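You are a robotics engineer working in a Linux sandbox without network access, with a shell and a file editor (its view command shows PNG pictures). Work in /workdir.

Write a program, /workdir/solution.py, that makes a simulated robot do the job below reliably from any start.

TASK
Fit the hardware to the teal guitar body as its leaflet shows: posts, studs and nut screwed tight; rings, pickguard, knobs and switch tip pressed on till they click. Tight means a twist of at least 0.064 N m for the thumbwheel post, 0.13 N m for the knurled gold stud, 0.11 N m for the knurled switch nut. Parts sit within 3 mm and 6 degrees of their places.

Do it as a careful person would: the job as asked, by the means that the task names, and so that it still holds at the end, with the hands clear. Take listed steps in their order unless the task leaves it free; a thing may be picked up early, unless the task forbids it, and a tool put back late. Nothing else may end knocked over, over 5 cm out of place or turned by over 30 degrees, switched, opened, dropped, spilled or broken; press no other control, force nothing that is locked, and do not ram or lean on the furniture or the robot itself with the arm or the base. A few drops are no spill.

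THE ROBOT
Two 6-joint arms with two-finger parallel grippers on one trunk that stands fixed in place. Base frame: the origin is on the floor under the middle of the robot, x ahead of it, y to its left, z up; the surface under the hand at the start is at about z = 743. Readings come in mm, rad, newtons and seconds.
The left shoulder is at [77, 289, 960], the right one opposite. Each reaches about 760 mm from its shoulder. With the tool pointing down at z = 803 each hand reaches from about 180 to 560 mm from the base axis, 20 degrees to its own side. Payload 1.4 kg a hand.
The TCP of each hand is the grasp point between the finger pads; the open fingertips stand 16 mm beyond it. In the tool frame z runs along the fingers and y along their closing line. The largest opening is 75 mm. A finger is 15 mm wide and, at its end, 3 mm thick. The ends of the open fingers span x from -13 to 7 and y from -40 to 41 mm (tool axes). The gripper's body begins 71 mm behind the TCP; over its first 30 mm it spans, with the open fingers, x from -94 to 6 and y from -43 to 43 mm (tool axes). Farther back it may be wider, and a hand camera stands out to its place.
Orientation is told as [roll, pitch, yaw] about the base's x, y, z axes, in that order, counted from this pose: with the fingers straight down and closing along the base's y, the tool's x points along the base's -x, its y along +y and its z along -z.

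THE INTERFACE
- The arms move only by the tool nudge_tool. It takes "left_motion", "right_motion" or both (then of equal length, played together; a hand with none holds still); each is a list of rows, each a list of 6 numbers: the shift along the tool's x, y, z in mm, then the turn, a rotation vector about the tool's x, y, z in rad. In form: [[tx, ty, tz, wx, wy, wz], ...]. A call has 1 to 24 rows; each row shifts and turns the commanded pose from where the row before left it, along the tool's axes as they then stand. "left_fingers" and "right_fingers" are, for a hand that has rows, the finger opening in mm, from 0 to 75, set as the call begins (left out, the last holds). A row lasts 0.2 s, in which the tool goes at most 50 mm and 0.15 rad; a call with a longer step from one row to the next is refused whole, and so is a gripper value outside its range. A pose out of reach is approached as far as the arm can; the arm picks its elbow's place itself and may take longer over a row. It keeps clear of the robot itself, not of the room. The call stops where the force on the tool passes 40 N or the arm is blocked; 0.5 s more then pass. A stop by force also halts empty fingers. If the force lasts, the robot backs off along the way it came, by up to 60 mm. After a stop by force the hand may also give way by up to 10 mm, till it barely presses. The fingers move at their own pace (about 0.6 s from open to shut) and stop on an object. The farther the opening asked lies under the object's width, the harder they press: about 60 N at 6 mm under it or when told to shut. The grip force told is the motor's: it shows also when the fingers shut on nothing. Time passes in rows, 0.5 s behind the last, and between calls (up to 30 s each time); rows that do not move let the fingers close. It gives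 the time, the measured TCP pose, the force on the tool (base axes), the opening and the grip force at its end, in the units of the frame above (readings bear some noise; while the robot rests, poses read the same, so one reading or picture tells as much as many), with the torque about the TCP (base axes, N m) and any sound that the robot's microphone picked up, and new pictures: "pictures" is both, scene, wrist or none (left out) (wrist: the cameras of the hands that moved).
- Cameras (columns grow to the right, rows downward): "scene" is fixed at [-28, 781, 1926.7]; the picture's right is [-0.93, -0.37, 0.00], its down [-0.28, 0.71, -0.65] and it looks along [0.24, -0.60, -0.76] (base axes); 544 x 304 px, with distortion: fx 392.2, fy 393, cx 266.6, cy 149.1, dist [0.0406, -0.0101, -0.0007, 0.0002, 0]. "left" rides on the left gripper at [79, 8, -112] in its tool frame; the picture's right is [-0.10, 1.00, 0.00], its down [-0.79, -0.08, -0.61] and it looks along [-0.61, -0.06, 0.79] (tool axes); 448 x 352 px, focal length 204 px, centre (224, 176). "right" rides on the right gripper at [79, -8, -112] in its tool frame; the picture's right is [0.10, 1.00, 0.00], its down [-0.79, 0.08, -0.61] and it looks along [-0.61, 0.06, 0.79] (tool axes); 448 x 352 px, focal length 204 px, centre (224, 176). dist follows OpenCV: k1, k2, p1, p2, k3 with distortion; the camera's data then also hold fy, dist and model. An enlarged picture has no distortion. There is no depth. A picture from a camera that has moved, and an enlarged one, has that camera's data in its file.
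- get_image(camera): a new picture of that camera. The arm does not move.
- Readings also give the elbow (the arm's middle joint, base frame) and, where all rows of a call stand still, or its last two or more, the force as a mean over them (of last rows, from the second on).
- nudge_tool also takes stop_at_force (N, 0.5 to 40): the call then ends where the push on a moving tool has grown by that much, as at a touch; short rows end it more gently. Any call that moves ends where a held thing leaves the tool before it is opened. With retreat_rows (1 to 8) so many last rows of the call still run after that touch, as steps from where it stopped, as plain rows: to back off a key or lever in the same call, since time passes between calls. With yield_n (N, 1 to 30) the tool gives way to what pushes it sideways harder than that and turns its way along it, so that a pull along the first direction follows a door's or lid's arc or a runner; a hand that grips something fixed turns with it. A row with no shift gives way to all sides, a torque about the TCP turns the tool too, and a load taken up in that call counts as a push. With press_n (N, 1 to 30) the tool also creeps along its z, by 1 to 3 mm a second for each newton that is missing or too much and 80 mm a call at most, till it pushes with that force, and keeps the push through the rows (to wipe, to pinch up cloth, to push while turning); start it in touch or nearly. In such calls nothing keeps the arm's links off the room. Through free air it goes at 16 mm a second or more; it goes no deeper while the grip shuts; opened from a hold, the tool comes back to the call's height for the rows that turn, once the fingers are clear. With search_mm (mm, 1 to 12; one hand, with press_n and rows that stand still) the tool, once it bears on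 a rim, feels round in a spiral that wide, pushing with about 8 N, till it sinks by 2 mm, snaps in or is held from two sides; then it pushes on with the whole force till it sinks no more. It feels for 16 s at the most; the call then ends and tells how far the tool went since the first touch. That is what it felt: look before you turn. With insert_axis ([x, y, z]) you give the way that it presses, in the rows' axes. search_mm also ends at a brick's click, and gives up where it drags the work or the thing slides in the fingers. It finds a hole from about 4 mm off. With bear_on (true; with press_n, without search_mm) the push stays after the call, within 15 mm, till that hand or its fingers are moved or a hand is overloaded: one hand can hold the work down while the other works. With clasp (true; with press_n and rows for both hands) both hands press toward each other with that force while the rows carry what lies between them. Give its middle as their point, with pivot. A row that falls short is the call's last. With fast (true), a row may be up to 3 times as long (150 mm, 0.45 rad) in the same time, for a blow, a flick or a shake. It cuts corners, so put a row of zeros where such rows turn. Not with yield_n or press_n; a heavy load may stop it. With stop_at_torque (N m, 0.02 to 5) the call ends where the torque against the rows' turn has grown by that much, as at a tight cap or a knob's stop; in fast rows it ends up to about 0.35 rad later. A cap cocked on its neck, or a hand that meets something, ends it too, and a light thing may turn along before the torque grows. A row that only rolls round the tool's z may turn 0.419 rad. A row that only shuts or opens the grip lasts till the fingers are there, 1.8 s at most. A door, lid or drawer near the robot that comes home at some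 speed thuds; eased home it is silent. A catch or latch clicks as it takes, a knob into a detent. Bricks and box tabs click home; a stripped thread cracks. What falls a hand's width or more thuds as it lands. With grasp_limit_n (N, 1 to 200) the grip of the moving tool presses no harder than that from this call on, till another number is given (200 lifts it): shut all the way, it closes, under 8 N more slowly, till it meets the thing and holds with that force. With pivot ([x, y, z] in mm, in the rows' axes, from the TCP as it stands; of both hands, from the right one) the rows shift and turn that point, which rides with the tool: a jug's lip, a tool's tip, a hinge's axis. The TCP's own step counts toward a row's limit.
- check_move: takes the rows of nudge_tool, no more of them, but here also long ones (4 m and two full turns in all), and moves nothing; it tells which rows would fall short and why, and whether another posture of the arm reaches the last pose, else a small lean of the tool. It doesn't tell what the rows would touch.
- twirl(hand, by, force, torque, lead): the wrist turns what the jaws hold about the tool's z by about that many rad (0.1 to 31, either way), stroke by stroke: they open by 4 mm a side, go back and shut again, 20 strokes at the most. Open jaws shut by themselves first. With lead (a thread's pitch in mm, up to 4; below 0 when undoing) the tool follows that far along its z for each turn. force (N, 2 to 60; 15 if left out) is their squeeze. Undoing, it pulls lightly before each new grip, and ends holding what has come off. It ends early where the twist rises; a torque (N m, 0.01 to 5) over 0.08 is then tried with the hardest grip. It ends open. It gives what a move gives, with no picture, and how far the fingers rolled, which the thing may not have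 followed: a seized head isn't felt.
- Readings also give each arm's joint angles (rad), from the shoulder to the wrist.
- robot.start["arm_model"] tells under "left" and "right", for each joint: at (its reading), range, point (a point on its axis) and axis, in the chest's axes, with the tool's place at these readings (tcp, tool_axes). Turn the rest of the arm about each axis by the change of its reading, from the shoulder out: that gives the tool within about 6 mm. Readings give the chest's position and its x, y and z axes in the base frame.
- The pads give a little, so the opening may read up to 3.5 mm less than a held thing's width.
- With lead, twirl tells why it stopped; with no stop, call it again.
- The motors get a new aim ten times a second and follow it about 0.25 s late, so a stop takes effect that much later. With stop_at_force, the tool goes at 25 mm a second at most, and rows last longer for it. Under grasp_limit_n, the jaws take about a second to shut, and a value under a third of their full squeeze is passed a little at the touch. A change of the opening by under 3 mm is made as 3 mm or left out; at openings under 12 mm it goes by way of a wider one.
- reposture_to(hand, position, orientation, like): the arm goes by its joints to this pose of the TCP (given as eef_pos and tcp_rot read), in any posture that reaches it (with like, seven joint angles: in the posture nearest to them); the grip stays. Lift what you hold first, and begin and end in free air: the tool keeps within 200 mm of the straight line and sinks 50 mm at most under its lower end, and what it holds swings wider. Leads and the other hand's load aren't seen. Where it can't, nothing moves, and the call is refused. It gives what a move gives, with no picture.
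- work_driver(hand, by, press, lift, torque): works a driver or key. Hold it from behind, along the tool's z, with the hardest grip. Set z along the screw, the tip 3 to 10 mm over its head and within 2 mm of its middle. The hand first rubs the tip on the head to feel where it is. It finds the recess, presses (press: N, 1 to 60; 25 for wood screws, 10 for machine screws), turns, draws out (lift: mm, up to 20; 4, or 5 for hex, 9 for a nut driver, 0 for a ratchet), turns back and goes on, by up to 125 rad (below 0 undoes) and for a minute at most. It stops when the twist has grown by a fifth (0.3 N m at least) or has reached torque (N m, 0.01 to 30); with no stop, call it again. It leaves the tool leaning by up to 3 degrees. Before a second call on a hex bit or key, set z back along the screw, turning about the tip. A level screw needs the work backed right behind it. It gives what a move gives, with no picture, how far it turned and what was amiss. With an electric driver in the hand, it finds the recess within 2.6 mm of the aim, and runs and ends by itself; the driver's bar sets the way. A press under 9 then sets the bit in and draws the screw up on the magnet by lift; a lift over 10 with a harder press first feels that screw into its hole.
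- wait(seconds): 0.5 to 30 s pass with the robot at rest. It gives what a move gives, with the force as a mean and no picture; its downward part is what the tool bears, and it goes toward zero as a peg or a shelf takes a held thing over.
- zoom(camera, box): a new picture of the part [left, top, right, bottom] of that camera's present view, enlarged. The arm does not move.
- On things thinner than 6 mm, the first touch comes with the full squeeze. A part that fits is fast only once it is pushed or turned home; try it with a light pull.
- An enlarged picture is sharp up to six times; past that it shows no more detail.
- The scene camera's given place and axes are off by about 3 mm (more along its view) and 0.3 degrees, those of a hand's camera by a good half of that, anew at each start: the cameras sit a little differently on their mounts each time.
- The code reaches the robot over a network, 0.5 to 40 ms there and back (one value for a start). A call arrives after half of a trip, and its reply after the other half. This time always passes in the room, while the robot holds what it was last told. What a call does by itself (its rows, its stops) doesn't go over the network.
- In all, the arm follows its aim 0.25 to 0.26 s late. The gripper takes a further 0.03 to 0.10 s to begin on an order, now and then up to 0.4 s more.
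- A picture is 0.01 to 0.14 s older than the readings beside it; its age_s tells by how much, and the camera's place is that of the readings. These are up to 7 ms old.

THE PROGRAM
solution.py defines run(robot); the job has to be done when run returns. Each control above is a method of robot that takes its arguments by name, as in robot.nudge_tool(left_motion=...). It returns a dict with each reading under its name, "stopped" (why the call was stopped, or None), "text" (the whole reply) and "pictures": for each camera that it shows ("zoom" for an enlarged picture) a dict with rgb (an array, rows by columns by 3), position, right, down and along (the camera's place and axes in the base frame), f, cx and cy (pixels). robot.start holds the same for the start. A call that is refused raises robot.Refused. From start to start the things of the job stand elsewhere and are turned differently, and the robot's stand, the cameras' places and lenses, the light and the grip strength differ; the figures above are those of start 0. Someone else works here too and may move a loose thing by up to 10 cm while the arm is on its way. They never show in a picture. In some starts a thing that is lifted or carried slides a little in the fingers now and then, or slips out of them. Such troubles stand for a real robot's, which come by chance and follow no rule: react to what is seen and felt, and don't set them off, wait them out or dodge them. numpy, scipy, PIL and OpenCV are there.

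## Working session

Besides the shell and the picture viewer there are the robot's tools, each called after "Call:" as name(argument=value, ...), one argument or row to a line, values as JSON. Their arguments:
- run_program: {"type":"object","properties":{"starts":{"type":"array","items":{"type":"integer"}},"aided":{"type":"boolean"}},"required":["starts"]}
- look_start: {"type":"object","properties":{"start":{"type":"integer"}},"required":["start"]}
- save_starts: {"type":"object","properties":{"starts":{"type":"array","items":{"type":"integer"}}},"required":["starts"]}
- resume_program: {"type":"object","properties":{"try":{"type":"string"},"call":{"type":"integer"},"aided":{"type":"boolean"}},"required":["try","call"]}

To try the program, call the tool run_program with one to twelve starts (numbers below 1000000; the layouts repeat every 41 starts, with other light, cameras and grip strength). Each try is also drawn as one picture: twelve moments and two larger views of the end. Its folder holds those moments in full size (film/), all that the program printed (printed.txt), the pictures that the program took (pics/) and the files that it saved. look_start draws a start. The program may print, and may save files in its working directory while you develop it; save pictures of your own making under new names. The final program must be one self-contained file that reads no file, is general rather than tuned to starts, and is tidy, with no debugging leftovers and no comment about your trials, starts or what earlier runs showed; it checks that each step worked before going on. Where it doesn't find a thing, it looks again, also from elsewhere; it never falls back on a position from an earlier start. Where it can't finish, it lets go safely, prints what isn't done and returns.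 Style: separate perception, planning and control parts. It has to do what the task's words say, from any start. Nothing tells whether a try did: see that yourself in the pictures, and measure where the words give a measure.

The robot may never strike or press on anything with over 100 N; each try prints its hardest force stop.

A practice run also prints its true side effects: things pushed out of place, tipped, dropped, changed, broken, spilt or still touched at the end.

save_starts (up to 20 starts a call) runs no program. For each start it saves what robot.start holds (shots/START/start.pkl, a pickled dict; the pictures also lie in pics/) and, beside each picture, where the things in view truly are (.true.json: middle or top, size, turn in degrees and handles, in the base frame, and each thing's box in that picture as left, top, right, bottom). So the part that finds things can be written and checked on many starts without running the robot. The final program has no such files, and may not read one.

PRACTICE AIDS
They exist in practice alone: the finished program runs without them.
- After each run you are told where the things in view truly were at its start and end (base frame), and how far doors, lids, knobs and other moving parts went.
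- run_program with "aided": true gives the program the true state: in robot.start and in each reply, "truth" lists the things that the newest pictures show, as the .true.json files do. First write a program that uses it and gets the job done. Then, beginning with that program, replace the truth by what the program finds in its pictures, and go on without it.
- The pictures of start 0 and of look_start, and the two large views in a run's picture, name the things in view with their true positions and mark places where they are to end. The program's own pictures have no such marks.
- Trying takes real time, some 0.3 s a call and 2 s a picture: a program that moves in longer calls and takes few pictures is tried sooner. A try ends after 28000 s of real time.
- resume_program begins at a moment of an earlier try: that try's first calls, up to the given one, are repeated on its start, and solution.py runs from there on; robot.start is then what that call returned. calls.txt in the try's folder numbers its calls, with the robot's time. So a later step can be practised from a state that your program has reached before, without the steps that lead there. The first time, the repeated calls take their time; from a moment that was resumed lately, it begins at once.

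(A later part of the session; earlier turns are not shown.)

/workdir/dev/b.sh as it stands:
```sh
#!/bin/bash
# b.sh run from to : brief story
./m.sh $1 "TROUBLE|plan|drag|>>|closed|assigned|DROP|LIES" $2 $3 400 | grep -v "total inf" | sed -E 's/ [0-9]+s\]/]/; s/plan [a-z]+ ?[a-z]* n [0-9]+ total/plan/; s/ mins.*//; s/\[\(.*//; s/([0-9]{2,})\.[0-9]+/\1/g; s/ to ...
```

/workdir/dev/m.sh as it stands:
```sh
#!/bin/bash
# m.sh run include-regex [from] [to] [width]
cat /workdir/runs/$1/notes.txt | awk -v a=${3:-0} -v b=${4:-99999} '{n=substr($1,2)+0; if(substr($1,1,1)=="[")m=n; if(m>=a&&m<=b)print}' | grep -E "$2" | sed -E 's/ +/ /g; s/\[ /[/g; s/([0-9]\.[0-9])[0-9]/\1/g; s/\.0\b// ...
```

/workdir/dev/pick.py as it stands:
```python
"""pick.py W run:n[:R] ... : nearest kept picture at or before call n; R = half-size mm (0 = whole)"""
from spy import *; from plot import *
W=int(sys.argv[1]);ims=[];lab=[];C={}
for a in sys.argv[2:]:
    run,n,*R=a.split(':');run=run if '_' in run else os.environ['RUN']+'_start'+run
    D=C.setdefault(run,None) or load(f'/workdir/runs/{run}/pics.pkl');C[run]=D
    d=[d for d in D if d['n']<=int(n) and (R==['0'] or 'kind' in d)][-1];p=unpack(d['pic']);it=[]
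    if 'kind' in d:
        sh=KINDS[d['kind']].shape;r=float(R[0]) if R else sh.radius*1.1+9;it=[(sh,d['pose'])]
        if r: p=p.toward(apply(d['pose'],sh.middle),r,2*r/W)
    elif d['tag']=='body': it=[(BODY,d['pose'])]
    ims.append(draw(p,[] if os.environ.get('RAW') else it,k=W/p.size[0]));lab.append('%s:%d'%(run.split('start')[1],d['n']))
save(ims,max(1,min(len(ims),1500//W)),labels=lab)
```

```bash
cd /workdir && cat src/50_planning.py | head -c 29900
```

```text
# =====================================================================================================
# PLANNING: which hand takes a part how, where it is put down on the way, and the paths between
# =====================================================================================================

PAD = np.array([-0.3, 0, 11.5])     # the middle of a fingertip's pad
FINGERTIP = np.array([(-4.8, 0, 16.3), (5.0, 0, 16.3)])
CORNER_LEAD = (-0.2, 0, 0.2, 0.8), (-2, 0, 3, 4.5)    # by tilt: a thin part is held by the fingertips' lower corner
PICK_GAP, RELEASE_GAP = 5.0, 2.5    # between each open finger and the part
LOWEST_WAY = BODY_LEVEL - 25        # things that are not charted may be so high
MOVE_COST, DRAG_COST = 4.0, 8.0     # of putting a part down and taking it again, and of sliding it along
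FAR = 450.0                         # from an arm's base: a part beyond this may be hard to reach
TIPPING_COST = 16.0                 # of setting it on an edge and letting it tip over
VIEWING_LINE = np.array([0.3, 0, -0.954])    # in the tool's axes: to the camera, from what it sees best
SIGHT_POINT = np.array([(59.0, 0, -81)])     # on the camera's line of sight to the fingertips
HAND_BALLS = np.array([(-42.0, 0, -72), (111, 0, -128), (0, -20, 14), (0, 20, 14)])    # which the robot keeps off itself
TRUNK_CORNER, TRUNK_ROOM = np.array([113, 426, 822]), np.array([127, 51, 50, 50])
SHOULDER_BALL, SHOULDER_ROOM = np.array([41, 297, 1000]), 155
EASY_ELBOW, STRETCHED_ELBOW = 0.53, 0.38    # the straightest that the elbow may be for fine work, and at all


def points_on(solid, pitch):
    """Points on a solid's surface, about a pitch apart."""
    shares = np.array([(i, j, 24 - i - j) for i in range(25) for j in range(25 - i)]) / 24
    points = np.vstack([solid.corners, *(shares @ solid.corners[ConvexHull(solid.corners).simplices])])
    spaced = np.unique(np.rint(points / pitch), axis=0, return_index=True)[1]
    return points[np.union1d(spaced, np.arange(len(solid.corners)))]


FINGER_POINTS = np.vstack([points_on(FINGERS[1][0], 7), points_on(FINGERS[1][1], 25)])
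TIP_POINTS = np.array([point for point in points_on(FINGERS[1][0], 1.6) if point[2] > 2])
BULK_POINTS = np.vstack([points_on(solid, 40) for solid in (
    PALM, Solid([(x, y, z) for x in (-90, 4) for y in (-42, 42) for z in (-210, -101)]),
    Solid([(79 + x, y, -112 + z) for x, z in ((5, 11), (-13, -3), (3, -23.4), (21, -9.4)) for y in (-25, 25)]))])
WRIST_POINTS = np.array([(x, y, z) for x in (-92, -30, 34) for y in (-33, 33) for z in (42, 106)]
                        + [(x, y, z) for x in (-34, 34) for y in (-45, 45) for z in (-36, 42)], float)


def finger_points(opening, points=FINGER_POINTS):
    one = points + Y * np.minimum(opening, 75)[..., None, None] / 2
    return np.concatenate([one, one * [1, -1, 1]], -2)


def carried_by(tools, points):
    return points @ np.swapaxes(tools[..., :3, :3], -1, -2) + tools[..., None, :3, 3]


def bulk_points(arm, tools):
    """Points on the hand, its camera and the wrist, for tool poses that are within reach."""
    wrists = joint_frames(arm.base, np.nan_to_num(backward(arm.base, tools)))[3]
    return np.concatenate([carried_by(tools, BULK_POINTS), carried_by(wrists, WRIST_POINTS)], -2)


def tilt_of(tools):
    return np.arctan2(-tools[..., 2, 0], -tools[..., 2, 2])


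def own_room(tools):
    """How far (mm) the hand is from where the robot steers it clear of its own trunk and shoulders."""
    balls = carried_by(tools, HAND_BALLS)
    balls[..., 1] = np.abs(balls[..., 1])
    trunk = np.linalg.norm(np.maximum(balls - TRUNK_CORNER, 0), axis=-1) - TRUNK_ROOM
    return np.minimum(trunk.min(-1), np.linalg.norm(balls[..., 0, :] - SHOULDER_BALL, axis=-1) - SHOULDER_ROOM)


def blind(tools):
    """Whether the trunk's edge may hide the fingertips from the hand's camera."""
    return TRUNK[cells(carried_by(tools, SIGHT_POINT)[..., 0, :])]


def elbow_room(arm, tools, straight=EASY_ELBOW):
    """How freely the arm can still move about these poses (rad); a nearly straight elbow counts as a limit."""
    angles = arm.as_read(backward(arm.base, tools))
    rooms = leeway(angles), (angles[..., 2] - straight) / 2, (own_room(forward(arm.base, angles)) - 5) / 100
    return np.nan_to_num(np.min(rooms, 0), nan=-1.0)


def tightness(arm, tools, opening, relief, straight=EASY_ELBOW):
    """How near each tool pose is to the arm's limits or to other things; infinite where it cannot be taken."""
    room = elbow_room(arm, tools, straight)
    possible = room > 0.03
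    cost = 30 * np.maximum(0.3 - room[possible], 0) ** 2
    fingers = carried_by(tools[possible], finger_points(np.broadcast_to(opening, possible.shape)[possible]))
    bulk = bulk_points(arm, tools[possible])
    for points, margin, headroom, penalty in ((fingers, 0, -1.5, np.inf), (fingers, 2, -1.5, 3), (fingers, 6, -1.5, 0.7),
                                              (bulk, 4, 2, np.inf), (bulk, 12, 7, 3), (bulk, 24, 14, 1)):
        cost += np.where(relief.clearance(points, margin) < headroom, penalty, 0)
    costs = np.full(possible.shape, np.inf)
    costs[possible] = cost
    return costs


def pose_costs(arm, tools, opening, relief, pressing=False):
    """How awkward it is to hold a part with the tool in each of these poses, or to press it down there."""
    tilt, side = tilt_of(tools), np.abs(tools[..., 2, 1])
    sensible = (np.abs(tilt) < 1.4) & (side < 0.9)
    costs = np.where(sensible, 4 * tilt ** 2 + 30 * side ** 2 + 1.5 * blind(tools), np.inf)
    costs[sensible] += tightness(arm, tools[sensible], np.broadcast_to(opening, costs.shape)[sensible], relief)
    if pressing:
        possible = np.isfinite(costs)
        angles = backward(arm.base, tools[possible])
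        aims = arm.as_read(angles) + give(arm.base, angles, tools[possible][:, :3, 3], 25)
        costs[possible] += 0.5 * np.clip(5 - np.minimum(own_room(forward(arm.base, aims)), 200 * leeway(aims)), 0, 30)
    return costs


def catches_bed(tools, widths, relief):
    """Whether open fingers that sink till they touch would, as they shut, meet what a thin part lies on."""
    wide, narrow = (relief.clearance(carried_by(tools, finger_points(widths + gaps)), 0) for gaps in (2 * PICK_GAP + 8, -6))
    return wide > narrow + 1.5


def edgewise_grasps(kind, tipped):
    """Pinches by its edges for an oblong part that lies tipped over."""
    pose = resting(kind, 0 * Z, 0, tipped)
    (left, _, _), (right, _, top) = (limit(apply(pose, kind.shape.corners), 0) for limit in (np.min, np.max))
    place = inverse(pose) @ shift((left + right) / 2, 0, max(top - 9, top / 2 + 2))
    return [(place @ hand_pose(0 * Z, yaw, tilt) @ shift(-PAD), right - left, 3, True)
            for yaw in (-np.pi / 2, np.pi / 2) for tilt in np.radians(np.arange(-40, 55, 10))]


@cache
def grasps_of(kind):
    """Tool poses in a part's frame, their widths, costs that grow away from its middle, and which are pinches."""
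    grasps = []
    for k, (x, y, yaw, width) in enumerate(kind.grips + kind.pinches):
        pinch = k >= len(kind.grips)
        for tilt in np.radians(np.arange(-180, 180, 5 if kind.folds else 4.5)):
            hand = hand_pose(0 * Z, yaw, tilt) @ shift(-PAD)
            height = kind.floor + max(-apply(hand, FINGERTIP)[:, 2].min(), 4)
            if kind.shape.corners[:, 2].max() < kind.floor + 6:
                hand = shift(apply(turn(Z * yaw), X * np.interp(tilt, *CORNER_LEAD))) @ hand
            cost = np.hypot(x, y) / 12 + 5 * (not 6 < width < 60) + 3 * pinch
            grasps.append((shift(x, y, height) @ hand, width, cost, pinch))
    for tipped in kind.lying[kind.lying < 3] if kind.folds else ():
        grasps += edgewise_grasps(kind, tipped)
    return [np.array(column) for column in zip(*grasps)]


def look_alikes(kind, pose):
    """The poses that a part's symmetry makes equal to this one."""
    if not kind.folds and lean(pose) > 0.05:
        pose = pose @ turn(Z * np.arctan2(pose[2, 1], pose[2, 0]))
    count = kind.folds or 24
    return np.array([pose @ turn(Z * 2 * np.pi * k / count) for k in range(count)])


class Station:
    """A pose of a part; for each arm and grasp, the cost of holding it there and the tool pose that does it."""

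    def __init__(self, kind, pose, arms, bench, relief, fitting=False, misses=()):
        grasps, widths, grasp_costs, pinches = grasps_of(kind)
        tools = look_alikes(kind, pose)[:, None] @ grasps
        corners = apply(pose, kind.shape.corners)
        foot = corners[:, 2].min()
        lowest = max(foot + min(kind.floor, 0.8), min(foot, relief.widened(0)[cells(origin(pose))]))
        tools[..., 2, 3] += np.clip(lowest - carried_by(tools, FINGERTIP)[..., 2].min(-1), 0, 3.5)
        openings = widths + 2 * (RELEASE_GAP if fitting else PICK_GAP)
        bed = max(bench.level_at(origin(pose)), min(np.median(relief.widened(0)[cells(corners)]), foot + 4))
        afloat = shift(0, 0, 0 if fitting else max(bed - foot, 0)) @ tools
        costs = np.array([pose_costs(arm, afloat, openings, relief, fitting and kind.clicks) for arm in arms]) + grasp_costs / 2
        if kind is PLATE and bed > bench.level_at(origin(pose)) + 2:
            costs += 6 * catches_bed(tools, widths, relief)
        for miss in misses:
            apart = inverse(pose @ miss @ shift(PAD)) @ tools @ shift(PAD)
            same_way = np.trace(apart[..., :3, :3], axis1=-2, axis2=-1) > 1 + 2 * np.cos(0.4)
            costs += (np.linalg.norm(apart[..., :3, 3], axis=-1) < 10) * (2 + same_way + 3 * apart[..., 1, 1] ** 4)
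        if fitting:
            tilts = tilt_of(tools)
            costs += (4 if kind.torque else 15) * tilts ** 2 + np.where(pinches | (np.abs(tilts) > 1), np.inf, grasp_costs)
        self.pose, self.fitting, self.costs = pose, fitting, costs.min(1)
        self.tools = tools[costs.argmin(1), np.arange(len(grasps))]


class Move:
    """The cheapest way for one arm to take a part from a station to one of some others, given what remains to do there.

    Its grasp is the tool's pose in the part's frame.
    """

    def __init__(self, kind, arms, start, stations, remaining):
        totals = start.costs + np.array([station.costs for station in stations]) + np.reshape(remaining, (-1, 1, 1))
        station, arm, grasp = np.unravel_index(totals.argmin(), totals.shape)
        self.cost, self.arm, self.width = totals.min(), arms[arm], grasps_of(kind)[1][grasp]
        self.grasp = inverse(start.pose) @ start.tools[arm, grasp]
        self.target, self.last = stations[station].pose, stations[station].fitting
        say('plan', kind.name, 'n', len(stations), 'total', totals.min(), 'pick', start.costs[arm, grasp], 'put', stations[station].costs[arm, grasp], arms[arm].side, 'w', self.width, 'tilt', tilt_of(start.tools[arm, grasp]), tilt_of(stations[station].tools[arm, grasp]), 'side', start.tools[arm, grasp][2, 1], stations[station].tools[arm, grasp][2, 1], 'lean', lean(start.pose), lean(self.target), 'from', origin(start.pose), 'to', station, origin(self.target), 'mins', start.costs.min(1))  #D

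    def like(self, other):
        difference = inverse(self.grasp) @ other.grasp
        return self.arm is other.arm and length(rotvec(difference)) < 0.35 and length(origin(difference)) < 25


def resting_poses(bench, part):
    """Poses in which a part might be put down between two moves."""
    kind = part.kind
    ways = [(yaw, 0) for yaw in np.arange(0, 2 * np.pi / (kind.folds or 12), np.pi / 6)]
    if lean(part.pose) > 0.8 and not kind.folds:
        ways += [(yaw, kind.lying[0]) for yaw in np.arange(8) * np.pi / 4 if len(kind.lying)]
    return [resting(kind, spot, *way) for spot in bench.free_spots(part) for way in ways
            if spot[2] < bench.table + 1 or not way[1]]


def tipping_poses(bench, arm, part):
    """Leaning poses from which a part that is let go falls upright, or else from its back onto its side."""
    corners = part.kind.shape.corners
    roll, pitch = np.arctan(np.ptp(corners[:, :2], axis=0) / np.ptp(corners[:, 2]))    # at which it is in balance
    leans = [Y * roll / 3, X * pitch / 3, Y * (roll - 0.18)]
    if lean(part.pose) > 2.25:
        leans = [X * (pitch - 0.15), Y * (np.pi / 2 + 0.3)]
    pivots = [corners[apply(turn(vector), corners)[:, 2].argmin()] for vector in leans]
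    spots = [spot for spot in bench.free_spots(part) if spot[2] < bench.table + 1]
    return [resting(part.kind, spot + Z * (4 - pivot[2]), yaw) @ turn_about(pivot, vector)
            for spot in sorted(spots, key=lambda spot: abs(length((spot - arm.base)[:2]) - 360))[:5]
            for yaw in np.arange(8) * np.pi / 4 for pivot, vector in zip(pivots, leans)]


def nearest_of(arms, place):
    return min(arms, key=lambda arm: length(place - arm.base))


def onward_costs(kind, stations, detours):
    """What it costs to bring a part from each station to the first, by further stations if need be."""
    costs = np.array([station.costs for station in stations])
    stopovers = np.add(detours, MOVE_COST * (2 if kind in (POST, STUD) else 1))
    remaining = np.r_[0, np.full(len(stations) - 1, np.inf)]
    for _ in range(3):
        onward = (costs + remaining[:, None, None]).min(0)
        remaining = np.minimum(remaining, (costs + onward).min((1, 2)) + stopovers)
    return remaining


def next_move(bench, arms, part, goal=None):
    """The first move of the cheapest chain that takes a part to its goal or else out of the way.

    There is none for a part that had better be drawn nearer first.
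    """
    kind, relief = part.kind, bench.relief(part)
    start = Station(kind, part.pose, arms, bench, relief, misses=part.misses)
    arm, taking = nearest_of(arms, part.middle), start.costs.min()
    far = length((part.middle - arm.base)[:2]) > FAR
    if np.isinf(taking) or (far and taking > DRAG_COST and taking > DRAG_COST + best_drag(bench, arm, part)[0]):
        return None
    stations = [] if goal is None else [Station(kind, goal, arms, bench, relief, fitting=True)]
    if goal is None or (start.costs + stations[0].costs).min() >= taking + stations[0].costs.min() + MOVE_COST:
        stations += [Station(kind, pose, arms, bench, relief) for pose in resting_poses(bench, part)]
    detours = [length(origin(station.pose) - part.middle) / 400 for station in stations]
    moves = []
    if stations:
        moves.append(Move(kind, arms, start, stations, detours if goal is None else onward_costs(kind, stations, detours)))
    if not moves or moves[0].cost > taking + TIPPING_COST:
        stations = [Station(kind, pose, arms, bench, relief) for pose in tipping_poses(bench, arm, part)]
        if stations:
            moves.append(Move(kind, arms, start, stations, [TIPPING_COST + 4 * lean(station.pose) for station in stations]))
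    return min((move for move in moves if np.isfinite(move.cost)), key=lambda move: move.cost, default=None)


def best_drag(bench, arm, part):
    """How the shut fingertips slide a part nearer or into the open, from behind (a ring: from within) or on its top.

    Gives the cost, the tool's first pose in the part's frame, and its way.
    """
    kind, surroundings = part.kind, bench.relief(part)
    corners = part.corners
    foot, top = corners[:, 2].min(), corners[:, 2].max()
    hook = min(apply(part.pose, kind.hooks), key=lambda place: length(place - arm.base))
    outward, far = np.arctan2(*(hook - arm.base)[1::-1]), length((part.middle - arm.base)[:2]) > FAR
    widest = 2 if far and not part.snags else 8
    hands = np.array([hand_pose(0 * Z, outward, tilt) @ turn(Z * roll)
                      for tilt in np.arange(0.3 * far, 1.15, 0.06) for roll in np.linspace(-1.6, 1.6, 5)])
    tips = carried_by(hands, FINGERTIP)
    hands[:, :3, 3] = np.r_[hook[:2], top] - np.c_[tips.mean(1)[:, :2], tips[..., 2].min(1)]
    afloat = Z * max(bench.level_at(hook) - foot, 0)
    relief = Relief(surroundings.widened(0), kind.shape.placed(shift(afloat) @ part.pose))
    options = []
    for bend in 0.35 * np.arange(-widest, widest + 1):
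        inward = apply(turn(Z * (outward + bend)), -X)
        back, behind = unit(part.middle - hook) if kind is RING else -inward, np.arange(0, 42, 3)
        tools = np.array([hands] + [shift(back * gap - Z * min(top - foot - 0.5, 6)) @ hands for gap in behind])
        costs = tightness(arm, shift(afloat) @ tools, 0, relief, STRETCHED_ELBOW)
        costs += 2 * hands[:, 2, 2] + np.r_[8, behind / 20][:, None] + (2 if far else 0.5) * abs(bend)
        costs += sum(3 * max(snag @ inward, 0) ** 6 for snag in part.snags)
        costs += sum(2 * (hands[:, :3, 0] @ (part.pose @ miss)[:3, 0] > 0.8) for miss in part.misses)
        worst = np.zeros_like(costs)
        for span in (20, 40, 60) if kind.folds else (20,):
            worst = np.maximum(worst, tightness(arm, shift(afloat + inward * span) @ tools, 0, surroundings, STRETCHED_ELBOW))
            for margin, height, penalty in ((0, 5, 2), (0, 35, 3), (24, 40, 2 * far)):
                costs += penalty * (surroundings.clearance(corners + afloat + inward * span, margin) < -height)
            totals = costs + worst - span / 20
            if widest > 2:
                totals += min(Station(kind, shift(inward * span) @ part.pose, [arm], bench, surroundings).costs.min(), 12) - 6
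            gap, hand = np.unravel_index(totals.argmin(), totals.shape)
            options.append((totals.min(), inverse(part.pose) @ tools[gap, hand], inward * (span + 6)))
            if os.environ.get('DBG'): print('%.2f %d: %.1f gap %d tilt %.2f roll %d worst %.1f' % (bend, span, totals.min(), gap, np.arccos(-hands[hand, 2, 2]), hand % 5, worst[gap, hand]))  #D
    cost, start, way = min(options, key=lambda option: option[0]); say('drag', kind.name, cost, way, 'tilt', np.arccos(-start[2, 2]), 'side', start[2, 1], apply(start, FINGERTIP).mean(0))  #D
    return min(options, key=lambda option: option[0])


def handiest(arm, target, relief, fitting):
    """Of the poses that are equal to a target, the one to which the arm best brings the part as it holds it."""
    kind = arm.held.kind
    targets, opening = look_alikes(kind, target), arm.width + 2 * (RELEASE_GAP if fitting else PICK_GAP)
    for rise in (0, 2, 5):
        costs = pose_costs(arm, shift(Z * rise) @ targets @ inverse(arm.grip), opening, relief, fitting and kind.clicks)
        if np.isfinite(costs.min()):
            return targets[costs.argmin()]
    raise Trouble(f"the {kind.name} cannot be put there as it is held")


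def spare_place(bench, arm):
    """Where an arm can best put down the part that it holds: upright if that can be, else as it is held."""
    part, relief = arm.held, bench.relief(arm.held)
    held = arm.tool @ arm.grip
    corners = apply(held, part.kind.shape.corners)
    as_held = [shift(spot - np.r_[corners.mean(0)[:2], corners[:, 2].min()]) @ held for spot in bench.free_spots(part)]
    poses = resting_poses(bench, part) + as_held
    if not poses:
        raise Trouble(f"there is no room to put the {part.kind.name} down")
    costs = [pose_costs(arm, look_alikes(part.kind, pose) @ inverse(arm.grip), arm.width + 2 * PICK_GAP, relief).min()
             + length(origin(pose) - origin(held)) / 400 + 5 * lean(pose) for pose in poses]
    return poses[np.argmin(costs)]


def within_reach(arm, tool, rise):
    """A pose so far over another, or as near to that as the arm reaches."""
    inward = unit(np.r_[(arm.base - origin(tool))[:2], 0])
    poses = np.array([shift(Z * rise + inward * way) @ tool for way in range(60)])
    return poses[np.argmax(np.minimum(elbow_room(arm, poses, STRETCHED_ELBOW), 0))]


def paced(arm, path, speed):
    """A dense path of angles, cut into rows that are eased in and out; speed is in mm a row."""
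    places = forward(arm.base, path)[:, :3, 3]
    steps = np.maximum(np.linalg.norm(np.diff(places, axis=0), axis=1), 300 * np.abs(np.diff(path, axis=0)).max(1))
    along = np.r_[0, np.cumsum(steps + 1e-6)]
    return np.column_stack([np.interp(eased(along[-1] / speed) * along[-1], along, joint) for joint in path.T])


def route(arm, goal, relief, load, opening, speed):
    """Angles that take the tool to a pose: over what is low, and round what is tall."""
    start, end = arm.angles, backward(arm.base, goal)
    if leeway(arm.as_read(end)) < -0.02:
        raise Trouble(f"a pose is out of the {arm.side} arm's reach")
    tucked = [np.r_[angles[0], 0.25, 1.8, 1.09, 0, 0] for angles in (start, (start + end) / 2, end)]
    options = []
    for vias in ([], tucked[1:2], tucked[:1], tucked[2:], tucked[::2]):
        stops = [start, *vias, end]
        tools = forward(arm.base, np.vstack([np.linspace(a, b, 60) for a, b in zip(stops, stops[1:])]))
        points = np.concatenate([carried_by(tools, np.vstack([finger_points(opening), load])), bulk_points(arm, tools)], 1)
        for margin in (12, 4, 0):
            lift = np.maximum(16 - np.minimum(relief.clearance(points, margin), points[..., 2].min(1) - LOWEST_WAY), 0)
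            scrapes = (lift > 200).sum()
            lift[lift > 200] = 0
            lift = np.minimum(np.maximum.accumulate(lift), np.maximum.accumulate(lift[::-1])[::-1])
            window = np.lib.stride_tricks.sliding_window_view
            lift = window(window(np.pad(lift, 16, "edge"), 17).max(1), 17).mean(1)
            raised = tools.copy()
            raised[:, 2, 3] += lift
            path = backward(arm.base, raised)
            if leeway(arm.as_read(path)).min() > -0.15:
                crowded = own_room(forward(arm.base, arm.as_read(path))).min() < 0
                options.append((scrapes * 3 + len(vias) + (12 - margin) / 2 + 2.5 * crowded, len(options), path))
        if options and min(options)[0] <= len(vias):
            break
    if not options:
        raise Trouble(f"the {arm.side} arm has no free way")
    path = min(options)[2]
    legs = [np.linspace(start, path[0], 8), path, np.linspace(path[-1], end, 8)]
    return np.vstack([paced(arm, leg, speed) for leg in legs if np.ptp(leg, axis=0).max() > 1e-4] + [end])


def first_free(arm, tools, relief):
    """The first of some tool poses that the arm can take with ease, well over the bench."""
    good = (elbow_room(arm, tools) > 0.08) & (tools[:, 2, 3] > BODY_LEVEL + 65) & (tools[:, 0, 3] > 230)
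    if relief is not None:
        good &= relief.clearance(np.concatenate([carried_by(tools, finger_points(75)), bulk_points(arm, tools)], 1), 24) > 20
    if not good.any():
        raise Trouble(f"the {arm.side} arm cannot look from there")
    return tools[good.argmax()]


def viewpoint(arm, eye, yaw, tilt, relief=None):
    """The tool pose nearest to a wished place of its camera that the arm can take."""
    changes = sorted(np.random.default_rng(0).normal(size=(600, 5)) * np.linspace(0, 4, 600)[:, None], key=length)
    tools = np.array([hand_pose(eye + 40 * c[:3], yaw + 0.2 * c[3], tilt + 0.08 * c[4]) for c in changes])
    return first_free(arm, tools @ shift(-origin(arm.mount)), relief)


def facing(arm, place, distance, roll, relief):
    """A tool pose from which the camera has a place well in view, from as straight above as can be."""
    changes = sorted(np.random.default_rng(0).normal(size=(900, 5)) * np.linspace(0, 4, 900)[:, None], key=length)
    outward = np.arctan2(*(place - arm.base)[1::-1])
    tools = np.array([shift(place + np.r_[8 * c[:2], 0]) @ turn(np.r_[0.15 * c[2:4], 0])
                      @ hand_pose(0 * Z, outward + roll + 0.15 * c[4]) for c in changes])
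    return first_free(arm, tools @ shift(distance * VIEWING_LINE - origin(arm.mount)), relief)


def finger_room(tools, width, solids, margin=0.5):
    """How far each finger can open from a part (mm) before it comes near one of the solids; below 0 if it has no place."""
    gaps = np.arange(0, 8.5, 0.5)
    points = carried_by(tools[..., None, :, :], finger_points(width + 2 * gaps, TIP_POINTS))
    free = np.ones(points.shape[:-1], bool)
    for solid in solids:
        near = ((points > solid.corners.min(0) - 2 * margin) & (points < solid.corners.max(0) + 2 * margin)).all(-1)
        free[near] &= solid.gap(points[near]) > margin
    return (np.cumprod(free.all(-1), -1).sum(-1) - 1) * 0.5


class Sweep:
    """The widest turn, clockwise from a first yaw of the hand to a last, that an arm can give a part in its thread.

    The fingers stay at least a rise over the height at which they hold the part when it is home, and so far ahead of its axis.
    """

    def __init__(self, arm, tilt, ahead, rise, bench, part, seat, relief):
        self.arm, self.tilt, self.ahead, self.rise = arm, tilt, ahead, rise
        self.bench, self.kind, self.seat = bench, part.kind, seat
        self.straight, self.width = np.arctan2(*(part.middle - arm.base)[1::-1]), part.kind.grips[0][3]
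        yaws = self.straight + np.arange(2.2, -2.2, -0.03)
        tools = np.array([self.pose(yaw) for yaw in yaws])
        tips = seat[2, 3] + self.kind.floor + rise
        solids = [solid for solid in bench.beside(part) if apply(inverse(bench.body), solid.corners)[:, 2].max() > tips]
        gaps, room = finger_room(shift(-Z) @ tools, self.width, solids, 2.8), elbow_room(arm, tools)
        good = (gaps >= 3) & (room > 0.06) & (relief.clearance(bulk_points(arm, tools), 12) > 7)
        run = max((run[good[run]] for run in np.split(np.arange(len(yaws)), np.flatnonzero(~good))), key=len)
        self.worth = 0.0
        if len(run) > 6:
            self.first, self.last, self.opening = yaws[run[0]], yaws[run[-1]], self.width + 2 * gaps[run].min()
            self.worth = (self.first - self.last) * (1 - abs(tilt) - abs(ahead) / 40) * min(0.5 + 2.5 * room[run].mean(), 1)

    def pose(self, yaw, height=0.0):
        hand = hand_pose(0 * Z, yaw, self.tilt) @ shift(-PAD - X * self.ahead)
        height += self.kind.floor + 0.7 + self.rise - apply(hand, FINGERTIP)[:, 2].min()
        return shift(origin(self.bench.body @ self.seat) + Z * height) @ hand

    @property
    def yaw(self):
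        return self.straight + wrap(heading(self.arm.tool @ DOWN) - self.straight)


def best_sweep(arms, rise, bench, part, seat):
    relief = bench.relief(part)
    ways = product(arms, (-0.15, 0, 0.1, 0.2, 0.3, 0.45), (0, 2, -3))
    sweep = max((Sweep(*way, rise, bench, part, seat, relief) for way in ways),
                key=lambda each: each.worth * (1.15 if each.arm.tool[2, 3] < BODY_LEVEL + 120 else 1))
    if not sweep.worth:
        raise Trouble(f"the hands have no room to turn the {part.kind.name}")
    return sweep
```

```bash
cd /workdir/dev && ./m.sh 041_start32 "." 295 307 210 | head -c 3500; echo; ./m.sh 041_start32 "part|take|TROUB" 521 622 130 | head -c 2500; RUN=041 python pick.py 320 32:144 32:150 32:299 32:303 32:306 32:525 32:529 32:621 2>&1 | head -c 600
```

```text
[295 349s] assigned thumbwheel post 0.7 [646.5 -53.1 749.3] 1.5
[295 349s] plan thumbwheel post n 491 total 19.2 pick 7.1 put 3.5 right w 17.2 tilt 0.6 -0.9 side -0 0 lean 1.5 0 from [657.9 -43.3 749.7] to 264 [444. -92. 785.4] mins [inf 7.1]
[299 379s] attitude [(1.6, 0.8, 31), (1.6, 0.8, 31), (2.1, 0.4, 2), (1, 0.5, 4), (0, 0.3, -18)]
[299 379s] part sup 0.8 hue 0.7 merit 0.7 moved [-0.5 1.3 0.9 ] lean 1.5 z 750.5
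[299 379s] plan thumbwheel post n 491 total 19.3 pick 7.2 put 3.5 right w 17.2 tilt 0.6 -0.9 side 0 0 lean 1.5 0 from [657.4 -42.1 750.5] to 264 [444. -92. 785.4] mins [inf 7.2]
[300 398s] settle 0 [-0.6 -0.9 -2.1 0.1 0.2 -0.3 ] 0.8
[301 398s] part sup 0.5 hue 0.7 merit 0.5 moved [-0.1 0.6 -0.1] lean 1.6 z 750.5
[301 398s] take 21.7 [-0.8 -0.3 -2.3] [-0.2 -1. 0.4]
[302 400s] settle 0 [0.4 -0.1 -1.4 0.1 -0 -0] 1.8
[303 401s] settle 1 [-1.4 0.2 -1.1 0 0.3 0.5] 1.8
[304 401s] settle 2 [-1.1 0.2 -0.4 0.2 0.3 1] 1
[305 402s] settle 3 [-0.8 -0 -0.1 0.2 0.3 0.6] 0.7
[306 402s] part sup 0 hue 0.7 merit 0 moved [4.2 -3.8 1.7] lean 1.6 z 752.2
[306 402s] TROUBLE the thumbwheel post is not where it was [('fit_part', 117), ('set_in', 92), ('fetch', 178), ('take', 99), ('seize', 89), ('straddle', 69), ('sight', 43), ('sight_part', 32), ('adopt', 21)]

[525 688s] part sup 0.8 hue 0.7 merit 0.7 moved [0.3 1.4 -1.2] lean 1.5 z 749.9
[529 711s] part sup 0.3 hue 0.7 merit 0.3 moved [-0 0.5 1.2] lean 1.5 z 751.2
[529 711s] TROUBLE the thumbwheel post is not where it was [('fit_part', 117), ('set_in', 92), ('fetch', 178), ('take', 99), ('sei
[573 773s] part sup 0.7 hue 0.7 merit 0.7 moved [-0.5 0.7 1.1 ] lean 1.5 z 750.6
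[577 777s] part sup 0.8 hue 0.7 merit 0.7 moved [-0.2 -0.2 -0.2] lean 1.5 z 750.3
[619 859s] part sup 0.8 hue 0.7 merit 0.7 moved [-1.7 1 -0.4 ] lean 1.5 z 749.9
[621 878s] part sup 0.1 hue 0.7 merit 0.1 moved [-0 0.1 0.2] lean 1.5 z 750.2
[621 878s] TROUBLE the thumbwheel post is not where it was [('fit_part', 117), ('set_in', 92), ('fetch', 178), ('take', 99), ('sei
```

```bash
cd /workdir/dev && ./b.sh 041_start35 850 1160 | head -c 3000; echo ....; ./b.sh 041_start35 1640 1940 | head -c 3000; echo ....; ./b.sh 041_start40 1040 1600 | grep -v "assigned [^s]" | head -c 3000
```

```text
[850] closed 17 16 20 [2.1 0.4 -0.3]
[856] closed 17 16 20 [2.1 1.1 -0.4]
[859] closed 17 16 20 [0.8 0.3 -0.3]
[862] closed 17 16 20 [0.5 0.3 -0.1]
[865] closed 17 16 20 [1.5 0.8 -0]
[871] closed 17 16 20 [0.1 0.2 -0.1]
[872] >> nudge_tool {'stopped': 'stopped in row 3 (right hand): the torque grew by the amount asked; the commanded pose is now the meas
[881] drag bridge 7.7 [-15 20 0. ] tilt 1.5 side 0.1 [-2.5 2.1 24 ]
[887] TROUBLE the bridge is not where it was 
[904] assigned bridge 0.7 [747 -418 766] 1.3
[904] drag bridge inf [-16 19 0. ] tilt 1.3 side 0 [14 28 9.4]
[904] TROUBLE the hands have no way to move the bridge 
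[921] assigned bridge 0.7 [762 -470 843] 1.3
[921] drag bridge -1.4 [-65 -8.1 0. ] tilt 1.8 side 0.9 [-5 6.5 20]
[925] TROUBLE the bridge is not where it was 
[942] assigned bridge 0.9 [730 -453 786] 1.5
[946] drag bridge -2.2 [-55 36 0. ] tilt 1.9 side -0.7 [12 -35 19]
[950] TROUBLE the bridge is not where it was 
[967] assigned bridge 0.7 [736 -460 768] 1.3
[967] drag bridge 1.6 [-25 5.8 0. ] tilt 1.3 side -0.9 [-29 -39 7.6]
[971] TROUBLE the bridge is not where it was 
[988] assigned bridge 0.7 [760 -472 757] 1.3
[988] drag bridge 3.1 [-21 14 0. ] tilt 1.3 side 0.2 [-19 -38 26]
[992] TROUBLE the bridge is not where it was 
[1020] assigned bridge 0.8 [601 -501 748] 2.7
[1023] drag pickguard 3 [-61 23 0. ] tilt 0.3 side -0.3 [-30. -0. 2.7]
[1053] assigned pickguard 1 [548 -517 780] 1.1
[1053] plan 32 pick 7 put 4.3 right w 44 tilt 0.5 0.3 side 0.3 -0.2 lean 1.1 1.3 from [547 -516 780 ] to [347 177 802]
[1056] TROUBLE the pickguard is not where it was 
[1086] assigned pickguard 0.9 [548 -510 776] 1
[1089] drag bridge 5 [-24 8.2 0. ] tilt 1.7 side 0.5 [-11 9.2 -21]
[1093] TROUBLE the bridge is not where it was 
[1109] assigned bridge 0.8 [621 -519 794] 0.8
[1112] plan 25 pick 3.6 put 4 right w 14 tilt 0.7 1 side -0.2 -0 lean 0.8 0.4 from [626 -509 792] to [436 -488. 764]
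[1122] TROUBLE the bridge is not where it was 
[1141] assigned bridge 0.8 [620. -526 789] 0.7
[1144] plan 24 pick 2.9 put 3.3 right w 14 tilt 0.6 0.9 side -0.1 -0 lean 0.7 0.4 from [624 -514 786] to [436 -488. 764]
[1157] TROUBLE the bridge is not where it was 
....
[1677] >> nudge_tool {'heard': 'snap'}
[1683] plan 23 pick 1.9 put 0.2 right w 38 tilt 0.4 0.2 side 0.1 0 lean 1 1.3 from [547 -509 775] to [389 -537 802]
[1686] TROUBLE the pickguard is not where it was 
[1703] assigned pickguard 0.9 [516 -433 735] 1.6
[1703] drag pickguard -2.1 [-60 -25 0. ] tilt 1.7 side -0.9 [20 37 -11]
[1706] TROUBLE the pickguard is not where it was 
[1722] assigned pickguard 0.9 [496 -346 760] 1.2
[1725] plan 24 pick 1.8 put 4.2 right w 44 tilt -0 0.7 side 0 -0.1 lean 1.2 0.5 from [493 -343 759] to [349 -537 773 ]
[1727] TROUBLE the pickguard is not where it was 
[1735] plan 25 pick 4.5 put 3.3 right w 36 tilt 0 0.7 side 0.3 0 lean 1.2 0.5 from [493 -340 759] to [349 -537 773 ]
[1738] TROUBLE the pickguard is not where it was 
[1766] assigned pickguard 0.6 [460 -317 758] 1.4
[1766] plan 15 pick 4.8 put 4.7 right w 46 tilt -0.7 0.7 side -0.1 0 lean 1.4 0 from [459 -315 758] to [341 -537 739]
[1770] TROUBLE the pickguard is not where it was 
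[1788] assigned pickguard 1 [480 -313 781] 1.5
[1791] plan 19 pick 5.9 put 4.7 right w 46 tilt -0.7 0.7 side 0.2 0 lean 1.5 0 from [483 -314 784. ] to [382 -500 739]
[1800] TROUBLE the pickguard is not where it was 
[1811] plan 16 pick 6.1 put 4.7 right w 42 tilt -0.7 0.7 side 0.2 0 lean 1.5 0 from [487 -317 788 ] to [382 -500 739]
[1817] TROUBLE the pickguard is not where it was 
[1836] assigned pickguard 1 [473 -313 769] 1.5
[1839] plan 19 pick 9 put 4.7 right w 42 tilt -0.7 0.7 side 0.3 0 lean 1.5 0 from [477 -315 771] to [382 -500 739]
[1862] TROUBLE the fingers do not get round the pickguard 
[1881] assigned pickguard 0.9 [475 -316 775] 1.5
[1884] plan 32 pick 9.9 put 4.6 right w 42 tilt 0.6 -0.5 side 0.4 -0.1 lean 1.6 0.5 from [478 -319 776] to [334 -538 773 ]
[1905] TROUBLE the pickguard is not where it was 
[1922] assigned pickguard 0.8 [480 -313 774] 1.5
[1925] plan 16 pick 6.1 put 4.7 right w 42 tilt -0.7 0.7 side 0.2 0 lean 1.5 0 from [487 -316 775] to [382 -500 739]
[1936] TROUBLE the pickguard is not where it was 
....
[1043] closed 17 16 20 [0 -0.5 -0.4]
[1046] closed 17 16 20 [3.6 1.6 -0.3]
[1049] closed 17 16 20 [4.1 2.1 -0.3]
[1052] closed 17 16 20 [3.3 1.7 -0.2]
[1058] closed 17 16 20 [0.2 0.2 -0]
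[1061] closed 17 16 20 [1.8 0.9 0.1]
[1065] closed 17 16 20 [0.5 -0.6 0.3]
[1068] closed 17 16 20 [1.1 0.4 -0.1]
[1074] closed 17 16 20 [0.9 0.3 -0.1]
[1075] >> nudge_tool {'stopped': 'stopped in row 8 (right hand): the torque grew by the amount asked; the commanded pose is now the mea
[1079] closed 17 16 20 [0.1 -0.1 0.1]
[1080] >> nudge_tool {'stopped': 'stopped in row 3 (right hand): the torque grew by the amount asked; the commanded pose is now the mea
[1097] plan 12 pick 3 put 9.4 left w 14 tilt 0.6 0.7 side -0 0 lean 0 0 from [618 197 738] to [517 -68 794]
[1108] closed 12 7.3 20 [1.6 -0.1 -0.1]
[1142] plan 0.9 pick 0.1 put 0.8 right w 37 tilt 0.1 0.1 side -0 -0 lean 0 0 from [411 -469 739] to [518 -116 776]
[1150] closed 36 17 43 [1.8 -0.8 -0.1]
[1203] drag silver humbucker 6.8 [-63 17 0. ] tilt 0.9 side -0.8 [0. -0. 22]
[1222] assigned silver humbucker 0.7 [760 -494 751] 0
[1225] drag silver humbucker 6.6 [-53 38 0. ] tilt 0.8 side 0.7 [0. -0. 22]
[1245] assigned silver humbucker 0.7 [759 -494 749] 0
[1248] drag silver humbucker 10 [28 59 0. ] tilt 0.9 side 0.7 [-29 -25 16]
[1268] assigned silver humbucker 0.7 [792 -464 751] 0
[1268] drag silver humbucker inf [-15 20 0. ] tilt 0.2 side -0.2 [0. -0.2 23 ]
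[1268] TROUBLE the hands have no way to move the silver humbucker 
[1293] assigned silver humbucker 0.7 [792 -466 750] 0
[1293] drag silver humbucker inf [-15 20 0. ] tilt 0.2 side -0.2 [0.1 -0.3 23 ]
[1293] TROUBLE the hands have no way to move the silver humbucker 
[1318] assigned silver humbucker 0.7 [793 -466 750] 0
[1318] drag silver humbucker inf [-15 20 0. ] tilt 0.2 side -0.2 [0.2 -0.4 23]
[1318] TROUBLE the hands have no way to move the silver humbucker 
[1355] assigned silver humbucker 0.7 [798 -479 741 ] 0
[1355] drag silver humbucker inf [-15 20 0. ] tilt 0.2 side -0.2 [0.6 -0.7 25]
[1355] TROUBLE the hands have no way to move the silver humbucker 
[1392] assigned silver humbucker 0.6 [793 -466 750] 0
[1392] drag silver humbucker inf [-15 20 0. ] tilt 0.2 side -0.2 [0.2 -0.4 23]
[1392] TROUBLE the hands have no way to move the silver humbucker 
[1429] assigned silver humbucker 0.6 [798 -478 741] 0
[1429] drag silver humbucker inf [-15 20 0. ] tilt 0.2 side -0.2 [0.6 -0.7 24]
[1429] TROUBLE the hands have no way to move the silver humbucker 
[1559] assigned switch plate 0.9 [599 -550 748] 0
[1559] assigned switch nut 0.8 [364 339 742] 0
[1559] assigned switch tip 1 [479 349 751] 0
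[1559] assigned silver humbucker 0.7 [408 561 751] 3
[1568] plan 24 pick 4.6 put 2.5 left w 69 tilt -0.3 -0 side 0 0 lean 0 0.3 from [410 558 741 ] to [414. 379 751]
[1578] closed 68 32 75 [-1.7 -0.3 0]
[1582] >> nudge_tool {'stopped': 'stopped in row 13 (left hand): the held thing left the tool; the commanded pose is now the measured o
[1582] TROUBLE the left arm: st
```

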